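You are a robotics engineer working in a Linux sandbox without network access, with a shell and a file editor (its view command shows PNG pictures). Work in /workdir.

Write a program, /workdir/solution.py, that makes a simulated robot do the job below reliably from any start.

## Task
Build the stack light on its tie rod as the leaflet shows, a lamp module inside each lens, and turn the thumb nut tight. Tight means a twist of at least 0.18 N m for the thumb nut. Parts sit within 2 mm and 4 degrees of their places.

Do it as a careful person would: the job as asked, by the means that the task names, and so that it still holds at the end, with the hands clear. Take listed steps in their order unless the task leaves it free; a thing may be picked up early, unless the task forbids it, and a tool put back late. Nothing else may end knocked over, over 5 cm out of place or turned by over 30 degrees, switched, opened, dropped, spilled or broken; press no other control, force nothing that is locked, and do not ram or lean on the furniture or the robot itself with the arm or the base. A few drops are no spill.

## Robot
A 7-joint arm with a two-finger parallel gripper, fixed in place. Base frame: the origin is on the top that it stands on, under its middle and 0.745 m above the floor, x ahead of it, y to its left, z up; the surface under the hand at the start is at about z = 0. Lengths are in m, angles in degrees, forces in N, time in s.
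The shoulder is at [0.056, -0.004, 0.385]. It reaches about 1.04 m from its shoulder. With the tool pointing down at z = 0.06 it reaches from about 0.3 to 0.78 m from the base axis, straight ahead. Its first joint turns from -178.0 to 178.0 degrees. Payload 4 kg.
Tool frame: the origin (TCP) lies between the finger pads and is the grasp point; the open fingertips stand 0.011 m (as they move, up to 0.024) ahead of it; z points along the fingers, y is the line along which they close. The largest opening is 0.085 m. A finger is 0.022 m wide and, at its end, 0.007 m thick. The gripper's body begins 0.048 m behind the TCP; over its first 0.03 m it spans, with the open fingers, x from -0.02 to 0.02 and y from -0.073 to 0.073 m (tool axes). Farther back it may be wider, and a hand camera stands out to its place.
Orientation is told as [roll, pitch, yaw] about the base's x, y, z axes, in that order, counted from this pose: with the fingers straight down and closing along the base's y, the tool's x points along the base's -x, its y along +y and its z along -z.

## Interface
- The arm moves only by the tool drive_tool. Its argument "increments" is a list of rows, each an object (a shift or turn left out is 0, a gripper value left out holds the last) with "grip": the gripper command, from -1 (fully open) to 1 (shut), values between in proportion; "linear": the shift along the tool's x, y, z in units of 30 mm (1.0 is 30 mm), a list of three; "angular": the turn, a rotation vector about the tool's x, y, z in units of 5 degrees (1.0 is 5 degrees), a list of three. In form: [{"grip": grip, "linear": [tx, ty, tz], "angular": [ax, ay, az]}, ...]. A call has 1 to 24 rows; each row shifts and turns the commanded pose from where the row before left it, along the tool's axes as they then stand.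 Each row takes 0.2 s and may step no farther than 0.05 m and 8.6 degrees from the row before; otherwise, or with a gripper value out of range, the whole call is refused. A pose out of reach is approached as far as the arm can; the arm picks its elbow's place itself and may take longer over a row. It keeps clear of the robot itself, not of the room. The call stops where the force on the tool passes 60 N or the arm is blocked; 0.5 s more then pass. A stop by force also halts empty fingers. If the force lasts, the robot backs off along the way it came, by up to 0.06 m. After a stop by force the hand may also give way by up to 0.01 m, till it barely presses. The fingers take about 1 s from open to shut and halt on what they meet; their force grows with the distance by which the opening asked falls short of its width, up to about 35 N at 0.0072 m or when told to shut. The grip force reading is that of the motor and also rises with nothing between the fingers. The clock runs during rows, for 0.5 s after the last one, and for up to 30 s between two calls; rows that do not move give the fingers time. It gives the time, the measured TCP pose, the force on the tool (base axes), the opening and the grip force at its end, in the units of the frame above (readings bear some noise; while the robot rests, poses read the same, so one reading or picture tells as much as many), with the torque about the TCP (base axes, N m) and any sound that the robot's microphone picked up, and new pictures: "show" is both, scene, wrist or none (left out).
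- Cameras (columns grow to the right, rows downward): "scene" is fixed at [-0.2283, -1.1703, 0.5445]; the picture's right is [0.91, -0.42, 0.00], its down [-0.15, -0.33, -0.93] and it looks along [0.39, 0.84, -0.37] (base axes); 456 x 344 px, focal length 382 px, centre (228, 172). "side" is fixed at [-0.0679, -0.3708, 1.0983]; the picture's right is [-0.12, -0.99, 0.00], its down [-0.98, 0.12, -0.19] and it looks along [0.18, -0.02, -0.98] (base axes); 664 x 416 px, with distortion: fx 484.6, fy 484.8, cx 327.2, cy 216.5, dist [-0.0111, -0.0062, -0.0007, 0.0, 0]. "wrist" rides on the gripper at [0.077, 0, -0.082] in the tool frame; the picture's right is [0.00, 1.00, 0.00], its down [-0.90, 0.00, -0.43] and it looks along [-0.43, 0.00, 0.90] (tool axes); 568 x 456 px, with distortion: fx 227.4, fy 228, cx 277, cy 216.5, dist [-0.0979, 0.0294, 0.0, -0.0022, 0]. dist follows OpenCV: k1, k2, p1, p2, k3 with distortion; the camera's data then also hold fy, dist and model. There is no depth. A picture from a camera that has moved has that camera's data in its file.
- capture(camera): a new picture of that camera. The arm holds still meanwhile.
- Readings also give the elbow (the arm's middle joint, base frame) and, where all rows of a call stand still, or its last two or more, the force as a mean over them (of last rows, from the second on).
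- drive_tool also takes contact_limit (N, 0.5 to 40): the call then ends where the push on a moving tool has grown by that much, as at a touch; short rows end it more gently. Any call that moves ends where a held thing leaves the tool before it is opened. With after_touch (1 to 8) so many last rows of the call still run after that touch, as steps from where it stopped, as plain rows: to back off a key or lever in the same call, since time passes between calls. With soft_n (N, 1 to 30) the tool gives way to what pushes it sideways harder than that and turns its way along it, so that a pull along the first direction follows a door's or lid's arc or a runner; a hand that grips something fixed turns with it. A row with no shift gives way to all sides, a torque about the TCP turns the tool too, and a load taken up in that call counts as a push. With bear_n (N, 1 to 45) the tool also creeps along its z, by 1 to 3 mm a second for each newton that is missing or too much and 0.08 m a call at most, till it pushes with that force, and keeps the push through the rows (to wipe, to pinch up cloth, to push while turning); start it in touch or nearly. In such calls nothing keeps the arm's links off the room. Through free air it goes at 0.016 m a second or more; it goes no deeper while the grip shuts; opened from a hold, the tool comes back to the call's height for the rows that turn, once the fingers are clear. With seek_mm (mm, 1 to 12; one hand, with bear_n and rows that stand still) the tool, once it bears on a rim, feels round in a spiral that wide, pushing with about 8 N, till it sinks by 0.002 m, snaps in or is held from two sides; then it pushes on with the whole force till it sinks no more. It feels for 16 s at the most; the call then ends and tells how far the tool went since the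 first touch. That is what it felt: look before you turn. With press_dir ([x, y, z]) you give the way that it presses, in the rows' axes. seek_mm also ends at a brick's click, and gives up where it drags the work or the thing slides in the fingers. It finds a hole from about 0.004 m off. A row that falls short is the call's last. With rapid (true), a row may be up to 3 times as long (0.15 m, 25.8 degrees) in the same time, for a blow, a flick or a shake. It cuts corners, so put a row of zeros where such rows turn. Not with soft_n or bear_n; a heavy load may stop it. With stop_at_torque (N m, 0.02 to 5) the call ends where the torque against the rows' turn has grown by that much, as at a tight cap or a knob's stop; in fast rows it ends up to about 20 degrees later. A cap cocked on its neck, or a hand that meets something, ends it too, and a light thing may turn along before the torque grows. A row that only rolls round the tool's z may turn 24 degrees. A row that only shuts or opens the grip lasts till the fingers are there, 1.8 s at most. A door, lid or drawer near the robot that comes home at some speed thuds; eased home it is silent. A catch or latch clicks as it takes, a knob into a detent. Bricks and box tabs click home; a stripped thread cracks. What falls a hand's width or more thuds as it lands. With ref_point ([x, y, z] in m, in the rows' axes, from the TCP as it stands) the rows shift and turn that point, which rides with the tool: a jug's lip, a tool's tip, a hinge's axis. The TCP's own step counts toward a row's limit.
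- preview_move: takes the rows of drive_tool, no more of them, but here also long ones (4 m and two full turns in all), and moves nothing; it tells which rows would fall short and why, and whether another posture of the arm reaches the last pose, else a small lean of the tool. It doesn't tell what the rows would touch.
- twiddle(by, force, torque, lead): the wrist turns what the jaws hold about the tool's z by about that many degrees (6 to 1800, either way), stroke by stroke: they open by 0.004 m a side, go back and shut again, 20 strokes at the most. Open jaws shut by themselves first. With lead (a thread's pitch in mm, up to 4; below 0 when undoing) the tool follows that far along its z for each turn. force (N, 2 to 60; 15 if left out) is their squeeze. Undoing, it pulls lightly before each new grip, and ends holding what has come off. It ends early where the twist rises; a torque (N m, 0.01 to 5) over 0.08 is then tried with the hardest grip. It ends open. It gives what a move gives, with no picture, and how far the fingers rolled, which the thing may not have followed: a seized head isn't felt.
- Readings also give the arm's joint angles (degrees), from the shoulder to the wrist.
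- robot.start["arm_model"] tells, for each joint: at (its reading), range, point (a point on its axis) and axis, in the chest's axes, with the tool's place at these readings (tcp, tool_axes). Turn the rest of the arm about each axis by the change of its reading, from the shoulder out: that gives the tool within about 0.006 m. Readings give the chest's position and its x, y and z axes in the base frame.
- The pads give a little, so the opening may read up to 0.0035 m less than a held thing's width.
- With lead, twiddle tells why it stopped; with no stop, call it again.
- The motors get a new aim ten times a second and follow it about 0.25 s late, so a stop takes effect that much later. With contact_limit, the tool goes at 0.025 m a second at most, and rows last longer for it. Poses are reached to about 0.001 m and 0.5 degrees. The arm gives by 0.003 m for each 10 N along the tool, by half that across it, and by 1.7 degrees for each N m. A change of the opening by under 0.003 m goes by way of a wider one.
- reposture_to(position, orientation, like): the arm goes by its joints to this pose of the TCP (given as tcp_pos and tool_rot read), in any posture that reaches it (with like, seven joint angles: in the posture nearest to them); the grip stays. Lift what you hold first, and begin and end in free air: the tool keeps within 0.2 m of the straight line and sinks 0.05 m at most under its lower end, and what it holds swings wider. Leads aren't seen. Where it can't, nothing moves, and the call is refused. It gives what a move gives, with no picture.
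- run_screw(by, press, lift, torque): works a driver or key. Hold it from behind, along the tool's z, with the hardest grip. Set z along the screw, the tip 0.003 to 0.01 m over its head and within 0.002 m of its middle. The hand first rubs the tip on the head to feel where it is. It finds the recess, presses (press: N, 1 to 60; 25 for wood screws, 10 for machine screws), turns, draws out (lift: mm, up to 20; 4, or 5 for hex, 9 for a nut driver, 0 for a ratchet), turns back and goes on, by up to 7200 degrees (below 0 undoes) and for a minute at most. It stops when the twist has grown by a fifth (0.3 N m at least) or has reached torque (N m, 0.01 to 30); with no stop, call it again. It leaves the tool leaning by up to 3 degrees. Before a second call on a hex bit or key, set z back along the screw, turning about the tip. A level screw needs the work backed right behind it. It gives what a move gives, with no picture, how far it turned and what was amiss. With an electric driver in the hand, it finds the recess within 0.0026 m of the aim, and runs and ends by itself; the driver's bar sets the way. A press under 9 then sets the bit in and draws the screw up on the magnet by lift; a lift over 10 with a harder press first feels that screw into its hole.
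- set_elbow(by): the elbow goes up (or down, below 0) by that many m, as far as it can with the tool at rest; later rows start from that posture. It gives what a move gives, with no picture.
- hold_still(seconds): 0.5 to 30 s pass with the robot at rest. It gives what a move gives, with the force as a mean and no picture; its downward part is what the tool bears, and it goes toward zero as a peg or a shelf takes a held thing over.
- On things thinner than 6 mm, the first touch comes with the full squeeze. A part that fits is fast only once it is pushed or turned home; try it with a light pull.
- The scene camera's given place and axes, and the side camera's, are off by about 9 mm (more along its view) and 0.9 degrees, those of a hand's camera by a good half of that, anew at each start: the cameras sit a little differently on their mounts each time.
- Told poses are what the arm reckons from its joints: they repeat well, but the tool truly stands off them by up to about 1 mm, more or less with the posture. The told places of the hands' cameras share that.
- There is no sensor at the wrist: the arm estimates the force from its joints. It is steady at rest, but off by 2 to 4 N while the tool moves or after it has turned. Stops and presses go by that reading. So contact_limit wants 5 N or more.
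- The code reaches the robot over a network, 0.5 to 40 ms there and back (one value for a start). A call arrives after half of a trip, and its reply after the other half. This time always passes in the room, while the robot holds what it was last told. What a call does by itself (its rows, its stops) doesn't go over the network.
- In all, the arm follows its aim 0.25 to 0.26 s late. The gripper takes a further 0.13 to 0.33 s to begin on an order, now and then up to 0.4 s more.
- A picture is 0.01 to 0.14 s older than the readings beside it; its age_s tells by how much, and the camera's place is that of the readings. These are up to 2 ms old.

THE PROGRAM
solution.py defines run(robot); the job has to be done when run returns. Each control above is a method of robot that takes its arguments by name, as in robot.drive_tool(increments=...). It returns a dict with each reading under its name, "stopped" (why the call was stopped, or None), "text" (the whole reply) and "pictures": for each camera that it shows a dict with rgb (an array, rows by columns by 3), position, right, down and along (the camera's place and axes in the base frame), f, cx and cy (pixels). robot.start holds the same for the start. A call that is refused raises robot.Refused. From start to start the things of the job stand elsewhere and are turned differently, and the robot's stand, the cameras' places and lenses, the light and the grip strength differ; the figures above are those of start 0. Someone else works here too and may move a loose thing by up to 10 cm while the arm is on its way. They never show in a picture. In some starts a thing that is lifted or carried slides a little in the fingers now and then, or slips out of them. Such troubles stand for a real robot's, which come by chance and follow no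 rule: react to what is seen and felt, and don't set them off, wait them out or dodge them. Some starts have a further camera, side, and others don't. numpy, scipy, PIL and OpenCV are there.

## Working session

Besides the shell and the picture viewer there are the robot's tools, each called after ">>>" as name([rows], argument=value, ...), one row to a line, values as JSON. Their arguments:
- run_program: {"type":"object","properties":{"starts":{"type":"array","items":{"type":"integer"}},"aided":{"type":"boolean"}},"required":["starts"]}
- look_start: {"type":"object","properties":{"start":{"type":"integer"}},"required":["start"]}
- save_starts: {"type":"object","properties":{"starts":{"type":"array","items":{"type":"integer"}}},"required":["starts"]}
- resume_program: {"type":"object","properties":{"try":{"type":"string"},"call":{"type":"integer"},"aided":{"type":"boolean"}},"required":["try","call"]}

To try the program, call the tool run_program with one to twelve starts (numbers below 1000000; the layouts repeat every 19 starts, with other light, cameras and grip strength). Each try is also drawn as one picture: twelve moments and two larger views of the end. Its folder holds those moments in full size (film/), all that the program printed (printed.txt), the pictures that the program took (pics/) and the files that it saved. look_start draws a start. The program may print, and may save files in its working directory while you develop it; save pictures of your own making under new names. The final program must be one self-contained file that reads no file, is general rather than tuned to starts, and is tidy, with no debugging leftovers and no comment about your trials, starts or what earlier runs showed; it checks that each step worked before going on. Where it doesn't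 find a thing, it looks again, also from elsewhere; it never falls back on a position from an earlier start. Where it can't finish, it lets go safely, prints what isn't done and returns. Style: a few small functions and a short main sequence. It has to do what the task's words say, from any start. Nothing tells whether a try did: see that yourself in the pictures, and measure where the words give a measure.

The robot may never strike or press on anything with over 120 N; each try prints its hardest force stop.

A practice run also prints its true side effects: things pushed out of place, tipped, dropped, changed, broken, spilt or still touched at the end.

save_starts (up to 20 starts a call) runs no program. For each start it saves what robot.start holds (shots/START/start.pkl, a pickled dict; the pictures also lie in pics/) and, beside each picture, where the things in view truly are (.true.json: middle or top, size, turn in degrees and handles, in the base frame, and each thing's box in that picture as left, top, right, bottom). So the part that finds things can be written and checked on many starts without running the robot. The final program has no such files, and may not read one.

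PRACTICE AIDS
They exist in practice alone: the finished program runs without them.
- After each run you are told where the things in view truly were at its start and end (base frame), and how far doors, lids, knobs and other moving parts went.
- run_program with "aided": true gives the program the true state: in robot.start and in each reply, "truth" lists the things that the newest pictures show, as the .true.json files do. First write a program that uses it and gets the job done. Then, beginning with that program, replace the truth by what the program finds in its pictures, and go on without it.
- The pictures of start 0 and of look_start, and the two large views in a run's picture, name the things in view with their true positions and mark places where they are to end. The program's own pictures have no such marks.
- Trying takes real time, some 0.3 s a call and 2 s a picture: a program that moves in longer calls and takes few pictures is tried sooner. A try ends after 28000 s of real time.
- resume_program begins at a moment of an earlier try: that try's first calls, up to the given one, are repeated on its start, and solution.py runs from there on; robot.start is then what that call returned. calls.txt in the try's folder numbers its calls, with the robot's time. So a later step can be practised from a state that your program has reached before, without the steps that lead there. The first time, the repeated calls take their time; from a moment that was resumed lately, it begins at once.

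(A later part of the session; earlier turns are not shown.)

>>> run_program(starts=[1,2,3,4,7,8], aided=true)

```text
start 1: the program ran to its end; ended at 93 s after 54 calls; force stops 0; side effects: none; picture: runs/024_start1/film.png
truly, at the start (base frame, m): lamp module middle [0.247, 0.779, 0.011], turned -110.0 degrees; white lens middle [0.032, 0.407, 0.016], turned -135.0 degrees; tier spacer middle [0.228, 0.639, 0.009], turned -134.0 degrees; lamp module middle [0.387, 0.518, 0.011], turned -142.0 degrees; green lens middle [0.363, 0.307, 0.016], turned 64.0 degrees; tier spacer middle [0.249, 0.344, 0.009], turned -109.0 degrees; lamp module middle [0.243, 0.549, 0.011], turned -150.0 degrees; yellow lens middle [0.11, 0.481, 0.016], turned -77.0 degrees; tier spacer middle [0.205, 0.174, 0.009], turned 153.0 degrees; lamp module middle [0.34, 0.384, 0.011], turned -132.0 degrees; red lens middle [0.138, 0.318, 0.016], turned 46.0 degrees; top cover middle [0.402, 0.631, 0.009], turned -99.0 degrees; thumb nut middle [0.408, 0.195, 0.007], turned -147.0 degrees
truly, at the end (base frame, m): lamp module middle [0.247, 0.779, 0.011], turned -110.0 degrees; white lens middle [0.032, 0.407, 0.016], turned -135.0 degrees; tier spacer middle [0.228, 0.639, 0.009], turned -134.0 degrees; lamp module middle [0.387, 0.518, 0.011], turned -142.0 degrees; green lens middle [0.363, 0.307, 0.016], turned 64.0 degrees; tier spacer middle [0.249, 0.344, 0.009], turned -109.0 degrees; lamp module middle [0.243, 0.549, 0.011], turned -150.0 degrees; yellow lens middle [0.11, 0.481, 0.016], turned -77.0 degrees; tier spacer middle [0.205, 0.174, 0.009], turned 153.0 degrees; lamp module middle [0.34, 0.384, 0.011], turned -132.0 degrees; red lens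 middle [0.138, 0.318, 0.016], turned 46.0 degrees; top cover middle [0.402, 0.631, 0.009], turned -99.0 degrees; thumb nut middle [0.408, 0.195, 0.007], turned -147.0 degrees

start 2: the program ran to its end; ended at 88 s after 52 calls; force stops 0; side effects: none; picture: runs/024_start2/film.png
truly, at the start (base frame, m): lamp module middle [0.13, -0.597, 0.011], turned -32.0 degrees; white lens middle [0.188, -0.823, 0.016], turned 70.0 degrees; tier spacer middle [0.424, -0.379, 0.009], turned -111.0 degrees; lamp module middle [0.284, -0.654, 0.011], turned -34.0 degrees; green lens middle [0.271, -0.553, 0.016], turned -141.0 degrees; tier spacer middle [0.352, -0.611, 0.009], turned 87.0 degrees; lamp module middle [0.218, -0.336, 0.011], turned -170.0 degrees; yellow lens middle [0.097, -0.496, 0.016], turned -153.0 degrees; tier spacer middle [0.194, -0.636, 0.009], turned 98.0 degrees; lamp module middle [0.265, -0.362, 0.011], turned 9.0 degrees; red lens middle [0.372, -0.46, 0.016], turned 45.0 degrees; top cover middle [0.12, -0.394, 0.009], turned -100.0 degrees; thumb nut middle [0.355, -0.378, 0.007], turned 135.0 degrees
truly, at the end (base frame, m): lamp module middle [0.13, -0.597, 0.011], turned -32.0 degrees; white lens middle [0.188, -0.823, 0.016], turned 70.0 degrees; tier spacer middle [0.424, -0.379, 0.009], turned -111.0 degrees; lamp module middle [0.284, -0.654, 0.011], turned -34.0 degrees; green lens middle [0.271, -0.553, 0.016], turned -141.0 degrees; tier spacer middle [0.352, -0.611, 0.009], turned 87.0 degrees; lamp module middle [0.218, -0.336, 0.011], turned -170.0 degrees; yellow lens middle [0.097, -0.496, 0.016], turned -153.0 degrees; tier spacer middle [0.194, -0.636, 0.009], turned 98.0 degrees; lamp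 module middle [0.265, -0.362, 0.011], turned 9.0 degrees; red lens middle [0.372, -0.46, 0.016], turned 45.0 degrees; top cover middle [0.12, -0.394, 0.009], turned -100.0 degrees; thumb nut middle [0.355, -0.378, 0.007], turned 135.0 degrees; stack light leaflet middle [0.574, -0.48, 0.133], turned -89.0 degrees

start 3: the program ran to its end; ended at 97 s after 56 calls; force stops 0; side effects: none; picture: runs/024_start3/film.png
truly, at the start (base frame, m): lamp module middle [-0.004, -0.411, 0.011], turned 94.0 degrees; white lens middle [0.268, -0.342, 0.016], turned -35.0 degrees; tier spacer middle [0.093, -0.322, 0.009], turned 25.0 degrees; lamp module middle [0.185, -0.365, 0.011], turned -4.0 degrees; green lens middle [0.193, -0.51, 0.016], turned -111.0 degrees; tier spacer middle [-0.112, -0.577, 0.009], turned 6.0 degrees; lamp module middle [0.123, -0.39, 0.011], turned 24.0 degrees; yellow lens middle [0.028, -0.568, 0.016], turned -72.0 degrees; tier spacer middle [0.142, -0.641, 0.009], turned -165.0 degrees; lamp module middle [0.059, -0.391, 0.011], turned 168.0 degrees; red lens middle [-0.125, -0.659, 0.016], turned -40.0 degrees; top cover middle [-0.061, -0.456, 0.009], turned -6.0 degrees; thumb nut middle [0.069, -0.771, 0.007], turned -36.0 degrees
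truly, at the end (base frame, m): lamp module middle [-0.004, -0.411, 0.011], turned 94.0 degrees; white lens middle [0.268, -0.342, 0.016], turned -35.0 degrees; tier spacer middle [0.093, -0.322, 0.009], turned 25.0 degrees; lamp module middle [0.185, -0.365, 0.011], turned -4.0 degrees; green lens middle [0.193, -0.51, 0.016], turned -111.0 degrees; tier spacer middle [-0.112, -0.577, 0.009], turned 6.0 degrees; lamp module middle [0.123, -0.39, 0.011], turned 24.0 degrees; yellow lens middle [0.028, -0.568, 0.016], turned -72.0 degrees; tier spacer middle [0.142, -0.641, 0.009], turned -165.0 degrees; lamp module middle [0.059, -0.391, 0.011], turned 168.0 degrees; red lens middle [-0.125, -0.659, 0.016], turned -40.0 degrees; top cover middle [-0.061, -0.456, 0.009], turned -6.0 degrees; thumb nut middle [0.069, -0.771, 0.007], turned -36.0 degrees; stack light leaflet middle [0.415, -0.485, 0.133], turned -90.0 degrees

start 4: the program ran to its end; ended at 96 s after 58 calls; force stops 0; side effects: none; picture: runs/024_start4/film.png
truly, at the start (base frame, m): lamp module middle [0.311, 0.608, 0.011], turned -104.0 degrees; white lens middle [0.282, 0.214, 0.016], turned 19.0 degrees; tier spacer middle [0.268, 0.508, 0.009], turned -125.0 degrees; lamp module middle [0.326, 0.352, 0.011], turned -75.0 degrees; green lens middle [0.357, 0.033, 0.016], turned -84.0 degrees; tier spacer middle [0.177, 0.106, 0.009], turned 117.0 degrees; lamp module middle [0.33, 0.677, 0.011], turned 12.0 degrees; yellow lens middle [0.079, 0.518, 0.016], turned -159.0 degrees; tier spacer middle [0.36, 0.27, 0.009], turned 93.0 degrees; lamp module middle [0.395, 0.501, 0.011], turned 149.0 degrees; red lens middle [0.172, 0.452, 0.016], turned 175.0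 degrees; top cover middle [0.195, 0.263, 0.009], turned 24.0 degrees; thumb nut middle [0.379, 0.394, 0.007], turned 143.0 degrees
truly, at the end (base frame, m): lamp module middle [0.311, 0.608, 0.011], turned -104.0 degrees; white lens middle [0.282, 0.214, 0.016], turned 19.0 degrees; tier spacer middle [0.268, 0.508, 0.009], turned -125.0 degrees; lamp module middle [0.326, 0.352, 0.011], turned -75.0 degrees; green lens middle [0.357, 0.033, 0.016], turned -84.0 degrees; tier spacer middle [0.177, 0.106, 0.009], turned 117.0 degrees; lamp module middle [0.33, 0.677, 0.011], turned 12.0 degrees; yellow lens middle [0.079, 0.518, 0.016], turned -159.0 degrees; tier spacer middle [0.36, 0.27, 0.009], turned 93.0 degrees; lamp module middle [0.395, 0.501, 0.011], turned 149.0 degrees; red lens middle [0.172, 0.452, 0.016], turned 175.0 degrees; top cover middle [0.195, 0.263, 0.009], turned 24.0 degrees; thumb nut middle [0.379, 0.394, 0.007], turned 143.0 degrees; stack light leaflet middle [0.576, 0.37, 0.133], turned -90.0 degrees

start 7: the program ran to its end; ended at 94 s after 56 calls; force stops 0; side effects: none; picture: runs/024_start7/film.png
truly, at the start (base frame, m): lamp module middle [0.206, 0.302, 0.011], turned -63.0 degrees; white lens middle [0.395, 0.554, 0.016], turned 122.0 degrees; tier spacer middle [0.054, 0.375, 0.009], turned -36.0 degrees; lamp module middle [0.411, 0.21, 0.011], turned -21.0 degrees; green lens middle [0.448, 0.658, 0.016], turned -164.0 degrees; tier spacer middle [0.173, 0.377, 0.009], turned -30.0 degrees; lamp module middle [0.112, 0.244, 0.011], turned -26.0 degrees; yellow lens middle [0.367, 0.328, 0.016], turned 8.0 degrees; tier spacer middle [0.554, 0.538, 0.009], turned -97.0 degrees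; lamp module middle [0.275, 0.563, 0.011], turned -73.0 degrees; red lens middle [0.346, 0.625, 0.016], turned 24.0 degrees; top cover middle [0.192, 0.554, 0.009], turned -112.0 degrees; thumb nut middle [0.475, 0.517, 0.007], turned 166.0 degrees
truly, at the end (base frame, m): lamp module middle [0.206, 0.302, 0.011], turned -63.0 degrees; white lens middle [0.395, 0.554, 0.016], turned 122.0 degrees; tier spacer middle [0.054, 0.375, 0.009], turned -36.0 degrees; lamp module middle [0.411, 0.21, 0.011], turned -21.0 degrees; green lens middle [0.448, 0.658, 0.016], turned -164.0 degrees; tier spacer middle [0.173, 0.377, 0.009], turned -30.0 degrees; lamp module middle [0.112, 0.244, 0.011], turned -26.0 degrees; yellow lens middle [0.367, 0.328, 0.016], turned 8.0 degrees; tier spacer middle [0.554, 0.538, 0.009], turned -97.0 degrees; lamp module middle [0.275, 0.563, 0.011], turned -73.0 degrees; red lens middle [0.346, 0.625, 0.016], turned 24.0 degrees; top cover middle [0.192, 0.554, 0.009], turned -112.0 degrees; thumb nut middle [0.475, 0.517, 0.007], turned 166.0 degrees

start 8: the program ran to its end; ended at 103 s after 66 calls; force stops 0; side effects: none; picture: runs/024_start8/film.png
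truly, at the start (base frame, m): lamp module middle [0.418, 0.262, 0.011], turned 42.0 degrees; white lens middle [0.459, -0.043, 0.016], turned 109.0 degrees; tier spacer middle [0.454, 0.145, 0.009], turned -5.0 degrees; lamp module middle [0.044, 0.381, 0.011], turned -82.0 degrees; green lens middle [0.633, 0.295, 0.016], turned 89.0 degrees; tier spacer middle [0.641, 0.192, 0.009], turned 9.0 degrees; lamp module middle [0.331, 0.386, 0.011], turned -85.0 degrees; yellow lens middle [0.304, 0.059, 0.016], turned 139.0 degrees; tier spacer middle [0.553, 0.264, 0.009], turned -72.0 degrees; lamp module middle [0.154, 0.242, 0.011], turned -147.0 degrees; red lens middle [0.52, 0.352, 0.016], turned 35.0 degrees; top cover middle [0.142, 0.347, 0.009], turned -148.0 degrees; thumb nut middle [0.336, 0.3, 0.007], turned -173.0 degrees
truly, at the end (base frame, m): lamp module middle [0.418, 0.262, 0.011], turned 42.0 degrees; white lens middle [0.459, -0.043, 0.016], turned 109.0 degrees; tier spacer middle [0.454, 0.145, 0.009], turned -5.0 degrees; lamp module middle [0.044, 0.381, 0.011], turned -82.0 degrees; green lens middle [0.633, 0.295, 0.016], turned 89.0 degrees; tier spacer middle [0.641, 0.192, 0.009], turned 9.0 degrees; lamp module middle [0.331, 0.386, 0.011], turned -85.0 degrees; yellow lens middle [0.304, 0.059, 0.016], turned 139.0 degrees; tier spacer middle [0.553, 0.264, 0.009], turned -72.0 degrees; lamp module middle [0.154, 0.242, 0.011], turned -147.0 degrees; red lens middle [0.52, 0.352, 0.016], turned 35.0 degrees; top cover middle [0.142, 0.347, 0.009], turned -148.0 degrees; thumb nut middle [0.336, 0.3, 0.007], turned -173.0 degrees; stack light leaflet middle [0.353, 0.526, 0.133], turned -1.0 degrees
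```

```bash
cd /workdir; cat > dev/sum.py <<'E'
import sys,glob,re,numpy as np
for run in sorted(glob.glob(f'runs/{sys.argv[1]}*'),key=lambda r:int(r.split('start')[1])):
    L=open(run+'/printed.txt').read().split('\n'); print('==',run)
    q=np.array([m.group(1).split() for l in L if (m:=re.search(r' q\[([^\]]*)\]',l))],int); 
    print('  max|q|',abs(q).max(0),'seats',[l.split()[-2] for l in L if l.startswith('SEAT')],'gaps',sorted(round(float(l.split()[-1])*1000) for l in L if l.startswith('plan'))[:4],'refused',sum('REFUSED' in l for l in L))
    n=''
    for l in L:
        if m:=re.match(r'#(\d+)',l): n=m.group(1)
        bad=False
        if l.startswith('held'):
            m=re.search(r'TRUE \[\(\[([^\]]*)\], (\d+)',l); bad=m and (abs(np.array(m.group(1).split(','),float)).max()>1.5 or int(m.group(2))>1)
        if bad or re.match('SETBACK|CRASH|set down|twiddle|Not done|\w*Error|NOTE',l) or 'out of reach' in l or 'sound' in l or 'heard' in l: print('  ',n,l[:int(sys.argv[2]) if len(sys.argv)>2 else 230])
E
python dev/sum.py 024
```

```text
== runs/024_start1
  max|q| [ 98  91  35 137 125  83  92] seats [] gaps [12, 12] refused 1
   53 CRASH Traceback (most recent call last):
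   53 NameError: name 'SQUEEZE' is not defined
== runs/024_start2
  max|q| [110  71  32 138 112  83  67] seats [] gaps [9, 9] refused 0
   52 CRASH Traceback (most recent call last):
   52 NameError: name 'SQUEEZE' is not defined
== runs/024_start3
  max|q| [129  72  35 136 119  83  64] seats [] gaps [12, 12] refused 0
   56 CRASH Traceback (most recent call last):
   56 NameError: name 'SQUEEZE' is not defined
== runs/024_start4
  max|q| [ 98  91  28 137 135  97  70] seats [] gaps [12, 12] refused 2
   56 CRASH Traceback (most recent call last):
   56 NameError: name 'SQUEEZE' is not defined
== runs/024_start7
  max|q| [ 85  71  28 137 122  83  60] seats [] gaps [12, 12] refused 2
   54 CRASH Traceback (most recent call last):
   54 NameError: name 'SQUEEZE' is not defined
== runs/024_start8
  max|q| [ 90  70  25 138 162  92  37] seats [] gaps [8, 9] refused 2
   64 CRASH Traceback (most recent call last):
   64 NameError: name 'SQUEEZE' is not defined/workdir/dev/sum.py:12: SyntaxWarning: invalid escape sequence '\w'
  if bad or re.match('SETBACK|CRASH|set down|twiddle|Not done|\w*Error|NOTE',l) or 'out of reach' in l or 'sound' in l or 'heard' in l: print('  ',n,l[:int(sys.argv[2]) if len(sys.argv)>2 else 230])
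```

```bash
cd /workdir; cat dev/build.sh; cat dev/motion.py
```

```text
#!/bin/bash
cd /workdir; cat dev/motion.py dev/vision.py dev/job.py dev/spy.py > solution.py
import cv2
import numpy as np
from scipy import ndimage
from scipy.optimize import least_squares
from scipy.spatial.transform import Rotation

UP = np.array([0.0, 0.0, 1.0])
TOOL_DOWN = np.diag([-1.0, 1.0, -1.0])
SHOULDER = np.array([0.06, 0.0, 0.385])
UPPER_ARM, FOREARM, HAND = 0.4208, 0.3143, 0.3095
POST = np.array([-0.09, 0.17])
WIDE = 0.085
LEAN = np.radians(50)
TRAVEL_Z = 0.30
TUCKED = 0.3


class Setback(Exception):
    """A step did not work out."""


def wrap(angle):
    return (angle + np.pi) % (2 * np.pi) - np.pi


def attitude(heading, lean):
    """Tool axes with the fingers swung by lean toward heading, the camera on top."""
    return Rotation.from_euler("ZY", [heading, -lean]).as_matrix() @ np.diag([1.0, -1.0, -1.0])


def to_polar(pos, axes):
    """The wrist's bearing, radius and height, the hand's heading from that bearing, and its lean."""
    wrist = pos - HAND * axes[:, 2] - SHOULDER
    bearing = np.arctan2(wrist[1], wrist[0])
    heading = np.arctan2(axes[0, 1], -axes[1, 1])
    lean = np.arctan2(axes[2, 0], -axes[2, 2])
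    return np.array([bearing, np.hypot(*wrist[:2]), wrist[2], wrap(heading - bearing), lean])


def from_polar(bearing, radius, height, swing, lean):
    axes = attitude(bearing + swing, lean)
    wrist = SHOULDER + [radius * np.cos(bearing), radius * np.sin(bearing), height]
    return wrist + HAND * axes[:, 2], axes


def posture(pos, axes):
    """Joint angles in degrees that reach a pose with the elbow up."""
    bearing, radius, height, _, lean = to_polar(pos, axes)
    bend = np.arccos(np.clip((radius**2 + height**2 - UPPER_ARM**2 - FOREARM**2) / (2 * UPPER_ARM * FOREARM), -1, 1))
    stoop = np.arctan2(radius, height) - np.arctan2(FOREARM * np.sin(bend), UPPER_ARM + FOREARM * np.cos(bend))
    side = 1 if lean < 0.1 and stoop + bend < np.pi else -1
    m = side * Rotation.from_euler("ZY", [bearing, stoop + bend]).as_matrix().T @ axes
    return np.degrees([bearing, stoop, 0, bend, -np.arctan2(m[1, 2], m[0, 2]),
                       side * np.arccos(np.clip(side * m[2, 2], -1, 1)), np.arctan2(m[2, 1], m[2, 0])])


def in_reach(pos, axes):
    """Whether the arm takes this pose away from its joint limits, its wrist's dead centre and the post."""
    joints = abs(posture(pos, axes))
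    wrist = pos - HAND * axes[:, 2]
    links = np.vstack([np.linspace(SHOULDER, wrist, 12), np.linspace(wrist, pos, 6)])
    return ((joints < [150, 110, 1, 138, 171, 110, 140]).all() and joints[3] > 25 and (joints[5] > 14 or axes[2, 0] < 0.1)
            and np.linalg.norm(links[:, :2] - POST, axis=1).min() > 0.125)


def fingertip(width):
    """How far the fingertips stand ahead of the TCP at this opening."""
    return np.sqrt(0.05715**2 - (width / 2 - 0.0055)**2) - 0.033


class Arm:
    """Moves by absolute poses; pos and axes are the commanded pose, true_pos and true_axes the measured one."""

    def __init__(self, robot):
        self.robot = robot
        self.note(robot.start)
        self.free_bearing = to_polar(self.pos, self.axes)[0]

    def note(self, reply, pose=None):
        self.reply, self.opening = reply, reply["opening"]
        self.true_pos = np.array(reply["tcp_pos"])
        self.true_axes = Rotation.from_euler("xyz", reply["tool_rot"], degrees=True).as_matrix() @ TOOL_DOWN
        arrived = pose is not None and not reply["stopped"] and np.linalg.norm(pose[0] - self.true_pos) < 0.008
        self.pos, self.axes = pose if arrived else (self.true_pos, self.true_axes)
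        return arrived

    def follow(self, poses, **options):
        """Drives through the poses and tells whether it got to the last one."""
        rows = []
        for (pos, axes), (next_pos, next_axes) in zip([(self.pos, self.axes)] + poses, poses):
            turn = Rotation.from_matrix(axes.T @ next_axes).as_rotvec(degrees=True)
            rows.append({"linear": (axes.T @ (next_pos - pos) / 0.03).tolist(), "angular": (turn / 5).tolist()})
        return all(self.note(self.robot.drive_tool(increments=rows[i:i + 24], **options), poses[i:i + 24][-1])
                   for i in range(0, len(rows), 24))

    def line(self, goal, step=0.035, **options):
        """Goes straight to goal without turning."""
        begin, axes, length = self.pos, self.axes, np.linalg.norm(goal - self.pos)
        arrived = self.follow([(pos, axes) for pos in np.linspace(begin, goal, int(length / step) + 2)[1:]], **options)
        if not arrived and options and length > 0:
            way = (goal - begin) / length
            self.pos, self.axes = begin + way * (way @ (self.true_pos - begin)), axes
        return arrived

    def feel(self, goal, step=0.002, force=8):
        """Goes slowly toward goal and stops at a touch."""
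        return self.line(goal, step, contact_limit=force)

    def rise(self):
        return self.pos[2] > TRAVEL_Z - 0.005 or self.line(np.r_[self.pos[:2], TRAVEL_Z])

    def reposture(self, pos, axes):
        angles = Rotation.from_matrix(axes @ TOOL_DOWN).as_euler("xyz", degrees=True)
        try:
            return self.note(self.robot.reposture_to(position=pos.tolist(), orientation=angles.tolist(),
                                                     like=posture(pos, axes).tolist()), (pos, axes))
        except self.robot.Refused:
            return False

    def sweep(self, end):
        """Goes evenly to a polar pose, setting the elbow upright on the way."""
        begin = to_polar(self.pos, self.axes)
        for stop in np.linspace(begin, end, int(abs(end - begin)[3] / 0.7) + 2)[1:]:
            bearing, radius, height, swing, lean = stop - begin
            way = np.linalg.norm([bearing * max(begin[1], stop[1]), radius, height])
            way += HAND * (max(abs(bearing + swing), abs(swing)) + abs(lean))
            arrived = self.follow([from_polar(*p) for p in np.linspace(begin, stop, int(way / 0.04) + 2)[1:]])
            if self.reply["stopped"] or not (self.reposture(*from_polar(*stop)) or arrived):
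                return False
            begin = stop
        return True

    def travel(self, pos, axes):
        """Crosses the bench to a high pose. The hand changes sides or lean tucked in, facing free room."""
        arrived = self.rise()
        begin, end = to_polar(self.pos, self.axes), to_polar(pos, axes)
        stops = [end]
        if abs(begin[4] - end[4]) > 0.1 or (end[4] > 0.1 and begin[3] * end[3] < -0.01):
            stops[:0] = [np.array([self.free_bearing, TUCKED, TRAVEL_Z - SHOULDER[2] + HAND * np.cos(lean), 0, lean])
                         for lean in ([begin[4], end[4]] if abs(begin[4] - end[4]) > 0.1 else [end[4]])]
        return arrived and all(self.sweep(stop) for stop in stops)

    def grip(self, width):
        order = float(np.clip(1 - 2 * width / WIDE, -1, 1))
        self.note(self.robot.drive_tool(increments=[{"grip": order}]), (self.pos, self.axes))

    def holds(self, kind):
        return abs(self.opening - 2 * kind.radius) < 0.004
```

```bash
cd /workdir; cat dev/vision.py
```

```text
class Kind:
    """A round part: its colour class and the circles (radius, height in mm) that make its outline."""

    def __init__(self, name, colour, circles):
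        self.name, self.colour, self.circles = name, colour, np.array(circles) / 1000
        self.radius, self.height = self.circles.max(axis=0)
        self.middle = UP * (self.circles[0, 1] + self.height) / 2
        self.shell = np.vstack([circle(*c, count=120) for c in self.circles])


def circle(radius, height, count=36):
    angles = np.linspace(0, 2 * np.pi, count, endpoint=False)
    return np.column_stack([radius * np.cos(angles), radius * np.sin(angles), np.full(count, height)])


BASE = Kind("base", "dark", [(23.5, 33), (23.5, 60), (20, 63.5), (18.5, 65)])
LAMP = Kind("lamp module", "pale", [(13.5, 0), (13.5, 21)])
SPACER = Kind("tier spacer", "dark", [(18.5, 0), (23.5, 5), (23.5, 13), (18.5, 18)])
COVER = Kind("top cover", "dark", [(18.5, 0), (23.5, 5), (23.5, 16.5)])
NUT = Kind("thumb nut", "yellow", [(6.5, 0), (12.1, 5), (12.1, 14)])
LENSES = [Kind(name + " lens", colour, [(23, 0), (23, 32)])
          for name, colour in [("white", "pale"), ("green", "green"), ("yellow", "yellow"), ("red", "red")]]
KINDS = [BASE, LAMP, SPACER, COVER, NUT] + LENSES
BENCH_BLUE = np.array([0.71, 0.88, 1.0], np.float32)
COMPASS = circle(1, 0, 48)[:, :2]


def hue(rgb):
    return np.log(rgb[..., :2] / rgb[..., 2:])


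def bench_colour(rgb):
    """The colour that the bare bench would have at each pixel."""
    blue = (abs(hue(rgb / BENCH_BLUE)) < [0.17, 0.1]).all(axis=2) & (rgb[..., 2] > 60)
    usual = np.median(rgb[blue], axis=0) if blue.any() else 180 * BENCH_BLUE
    blue &= np.linalg.norm(hue(rgb / usual), axis=2) < 0.06
    sums = cv2.GaussianBlur(np.dstack([rgb * blue[..., None], blue]), (0, 0), 20)
    return (sums[..., :3] + 0.01 * usual) / (sums[..., 3:] + 0.01)


class View:
    """A picture of the hand camera. mount is the shift and turn by which the camera sits off its told place."""

    def __init__(self, picture, mount):
        self.picture, self.mount = picture, mount
        rgb = cv2.GaussianBlur(picture["rgb"].astype(np.float32), (0, 0), 0.7) + 4
        tone = rgb / bench_colour(rgb)
        red, green = hue(tone).transpose(2, 0, 1)
        self.light = tone.mean(axis=2)
        self.masks = {"bench": (np.hypot(red, green) < 0.085) & (self.light > 0.4), "red": red - green > 0.65,
                      "green": green - red > 0.25, "yellow": (green > 0.36) & (red > green)}
        self.masks["red"] &= green < 0.36
        grey = ~np.any(list(self.masks.values()), axis=0)
        self.masks.update(dark=grey & (self.light < 0.62), pale=grey & (self.light > 0.62) & (red > 0),
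                          bluish=np.hypot(red, green) < 0.17)
        balanced = tone * BENCH_BLUE
        self.tint = balanced[..., :2] - balanced[..., 2:]

    def camera(self):
        axes = np.array([self.picture[k] for k in ("right", "down", "along")]).T
        return self.picture["position"] + axes @ self.mount[:3], axes @ cv2.Rodrigues(self.mount[3:])[0]

    def distort(self, xy):
        k1, k2, p1, p2, k3 = self.picture["dist"][:5]
        r2 = (xy**2).sum(axis=-1, keepdims=True)
        xy = xy * (1 + r2 * (k1 + r2 * (k2 + r2 * k3)) + 2 * xy @ [[p2], [p1]]) + r2 * [p2, p1]
        return xy * [self.picture["f"], self.picture["fy"]] + [self.picture["cx"] - 0.5, self.picture["cy"] - 0.5]

    def project(self, points):
        eye, axes = self.camera()
        seen = (points - eye) @ axes
        return self.distort(np.clip(seen[..., :2] / np.maximum(seen[..., 2:], 1e-6), -3, 3))

    def ground(self, pixel, height):
        """The point at this height that a pixel shows."""
        xy = np.zeros(2)
        for _ in range(8):
            xy += (pixel - self.distort(xy)) / self.picture["f"]
        eye, axes = self.camera()
        ray = axes @ np.r_[xy, 1]
        return eye + ray * (height - eye[2]) / min(ray[2], -0.01)

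    def sample(self, image, pixels):
        pixels = np.float32(pixels)
        values = cv2.remap(np.float32(image), pixels.reshape(-1, *pixels.shape[-2:]), None, cv2.INTER_LINEAR)
        return values.reshape(pixels.shape[:-1] + image.shape[2:])

    def share(self, colour, points):
        return self.sample(self.masks[colour], self.project(points)).mean()

    def outline(self, shell):
        """The points of a convex shape that stand out farthest in the picture, one for each compass direction."""
        return shell[(self.project(shell) @ COMPASS.T).argmax(axis=0)]

    def edges(self, kind, pixels, span):
        """How far outside the outline's pixels the picture's edges lie, and which of them stand clear."""
        image, behind = (self.light[..., None], "pale") if kind is BASE else (self.tint, "bluish")
        steps = np.arange(-span, span + 0.01, 0.125)
        strips = self.sample(image, pixels[:, None] + COMPASS[:, None] * steps[:, None])
        slopes = np.linalg.norm(ndimage.gaussian_filter1d(strips, 4, axis=1, order=1, mode="nearest"), axis=2)
        offsets = steps[slopes.argmax(axis=1)]
        beyond = self.sample(self.masks[behind], pixels + COMPASS * (offsets[:, None] + 3.5))
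        return offsets, (beyond > 0.5) & (slopes.max(axis=1) > 0.0015)

    def fit(self, kind, spot):
        """Slides a part's outline onto the edges; gives its place and the share of the outline that agrees."""
        for span in (5, 2.5, 2.5):
            points = self.outline(kind.shell + spot)
            pixels = self.project(points)
            offsets, clear = self.edges(kind, pixels, span)
            moves = (self.project(points + 0.001 * np.eye(3)[:2, None]) - pixels) * COMPASS
            rates, weights = np.column_stack([*moves.sum(axis=2), np.ones(len(pixels))]), clear
            for _ in range(6):
                shift = np.linalg.solve(rates.T * weights @ rates + 0.01 * np.eye(3), rates.T * weights @ offsets)
                weights = clear / (1 + ((offsets - rates @ shift) / 0.5)**2)
            spot = spot + np.r_[shift[:2], 0] / 1000
        self.bloat = shift[2]  #DEV
        return spot, weights.mean() * (-1.6 < shift[2] < 1.1)

    def looks_like(self, kind, spot):
        """Tells apart things with the same outline."""
        top = spot + UP * kind.height
        if kind in LENSES:
            wall = spot + kind.middle + circle(0.0217, 0)
            colours = [c for c in ("green", "yellow", "red") if self.share(c, wall) > 0.25] or ["pale"]
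            return colours == [kind.colour] and self.share("bench", spot + kind.middle + circle(0.002, 0)) > 0.5
        if kind is BASE:
            return self.share("pale", spot + circle(0.038, 0)) > 0.3 and self.share("bench", spot + circle(0.075, 0)) > 0.25
        bore, face, rim = (np.median(self.sample(self.light, self.project(top + circle(r, 0)))) for r in (0.002, 0.009, 0.019))
        if kind in (SPACER, COVER):
            return (face > rim + 0.33) == (kind is COVER) and self.share("bench", top + circle(0.011, 0)) < 0.3
        brass = max(self.share("yellow", top + circle(r, 0)) for r in (0.003, 0.009)) > 0.5
        return bore < 0.95 * face and (brass if kind is NUT else face > 1.1 and not brass)

    def confirm(self, kind, spot, least=0.25):
        """The exact place of a thing that should stand about here, or None."""
        spot, agreement = self.fit(kind, spot)
        return spot if agreement > least and self.looks_like(kind, spot) else None

    def find(self, kind):
        """The places of all things of a kind that this picture shows standing on the bench."""
        eye, spots = self.camera()[0], []
        for pixel, area in blobs(self.masks[kind.colour]) + blobs(~self.masks["bench"]):
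            spot = self.ground(pixel, kind.middle[2]) - kind.middle
            due = cv2.contourArea(np.float32(self.project(self.outline(kind.shell + spot))))
            if np.linalg.norm(eye - spot) < 1.4 * eye[2] and 0.45 * due < area < 1.9 * due:
                spot = self.confirm(kind, spot, least=0.5)
                if spot is not None and not any(near(spot, known) for known in spots):
                    spots.append(spot)
        return spots


def blobs(mask):
    """The middle and the area of each patch in a mask."""
    contours = cv2.findContours(np.uint8(mask), cv2.RETR_LIST, cv2.CHAIN_APPROX_SIMPLE)[0]
    moments = [cv2.moments(cv2.convexHull(contour)) for contour in contours]
    return [(np.array([m["m10"], m["m01"]]) / m["m00"], m["m00"]) for m in moments if 30 < m["m00"] < 20000]


def near(spot, other, distance=0.02):
    return np.linalg.norm((spot - other)[..., :2], axis=-1) < distance


def calibrate(views, mount):
    """Sets the camera's mount so that all views put each thing in the same place."""
    def disagreement(guess):
        mount[:] = guess / 1000
        places = np.array([view.ground(pixel, kind.middle[2]) for view, kind, pixel, _ in sights])
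        return 1000 * np.concatenate([places[i, :2] - places[j, :2] for i, j in pairs] + [mount / 20])

    for _ in range(2):
        sights = [(view, kind, view.project(spot + kind.middle), spot)
                  for view in views for kind in KINDS for spot in view.find(kind)]
        pairs = [(i, j) for i, a in enumerate(sights) for j, b in enumerate(sights[:i])
                 if a[1] is b[1] and near(a[3], b[3], 0.025)]
        mount[:] = least_squares(disagreement, 1000 * mount, loss="soft_l1", f_scale=0.5).x / 1000
    print('mount', np.round(mount * 1000, 1), len(sights), np.median(abs(disagreement(mount * 1000))))  #DEV
```

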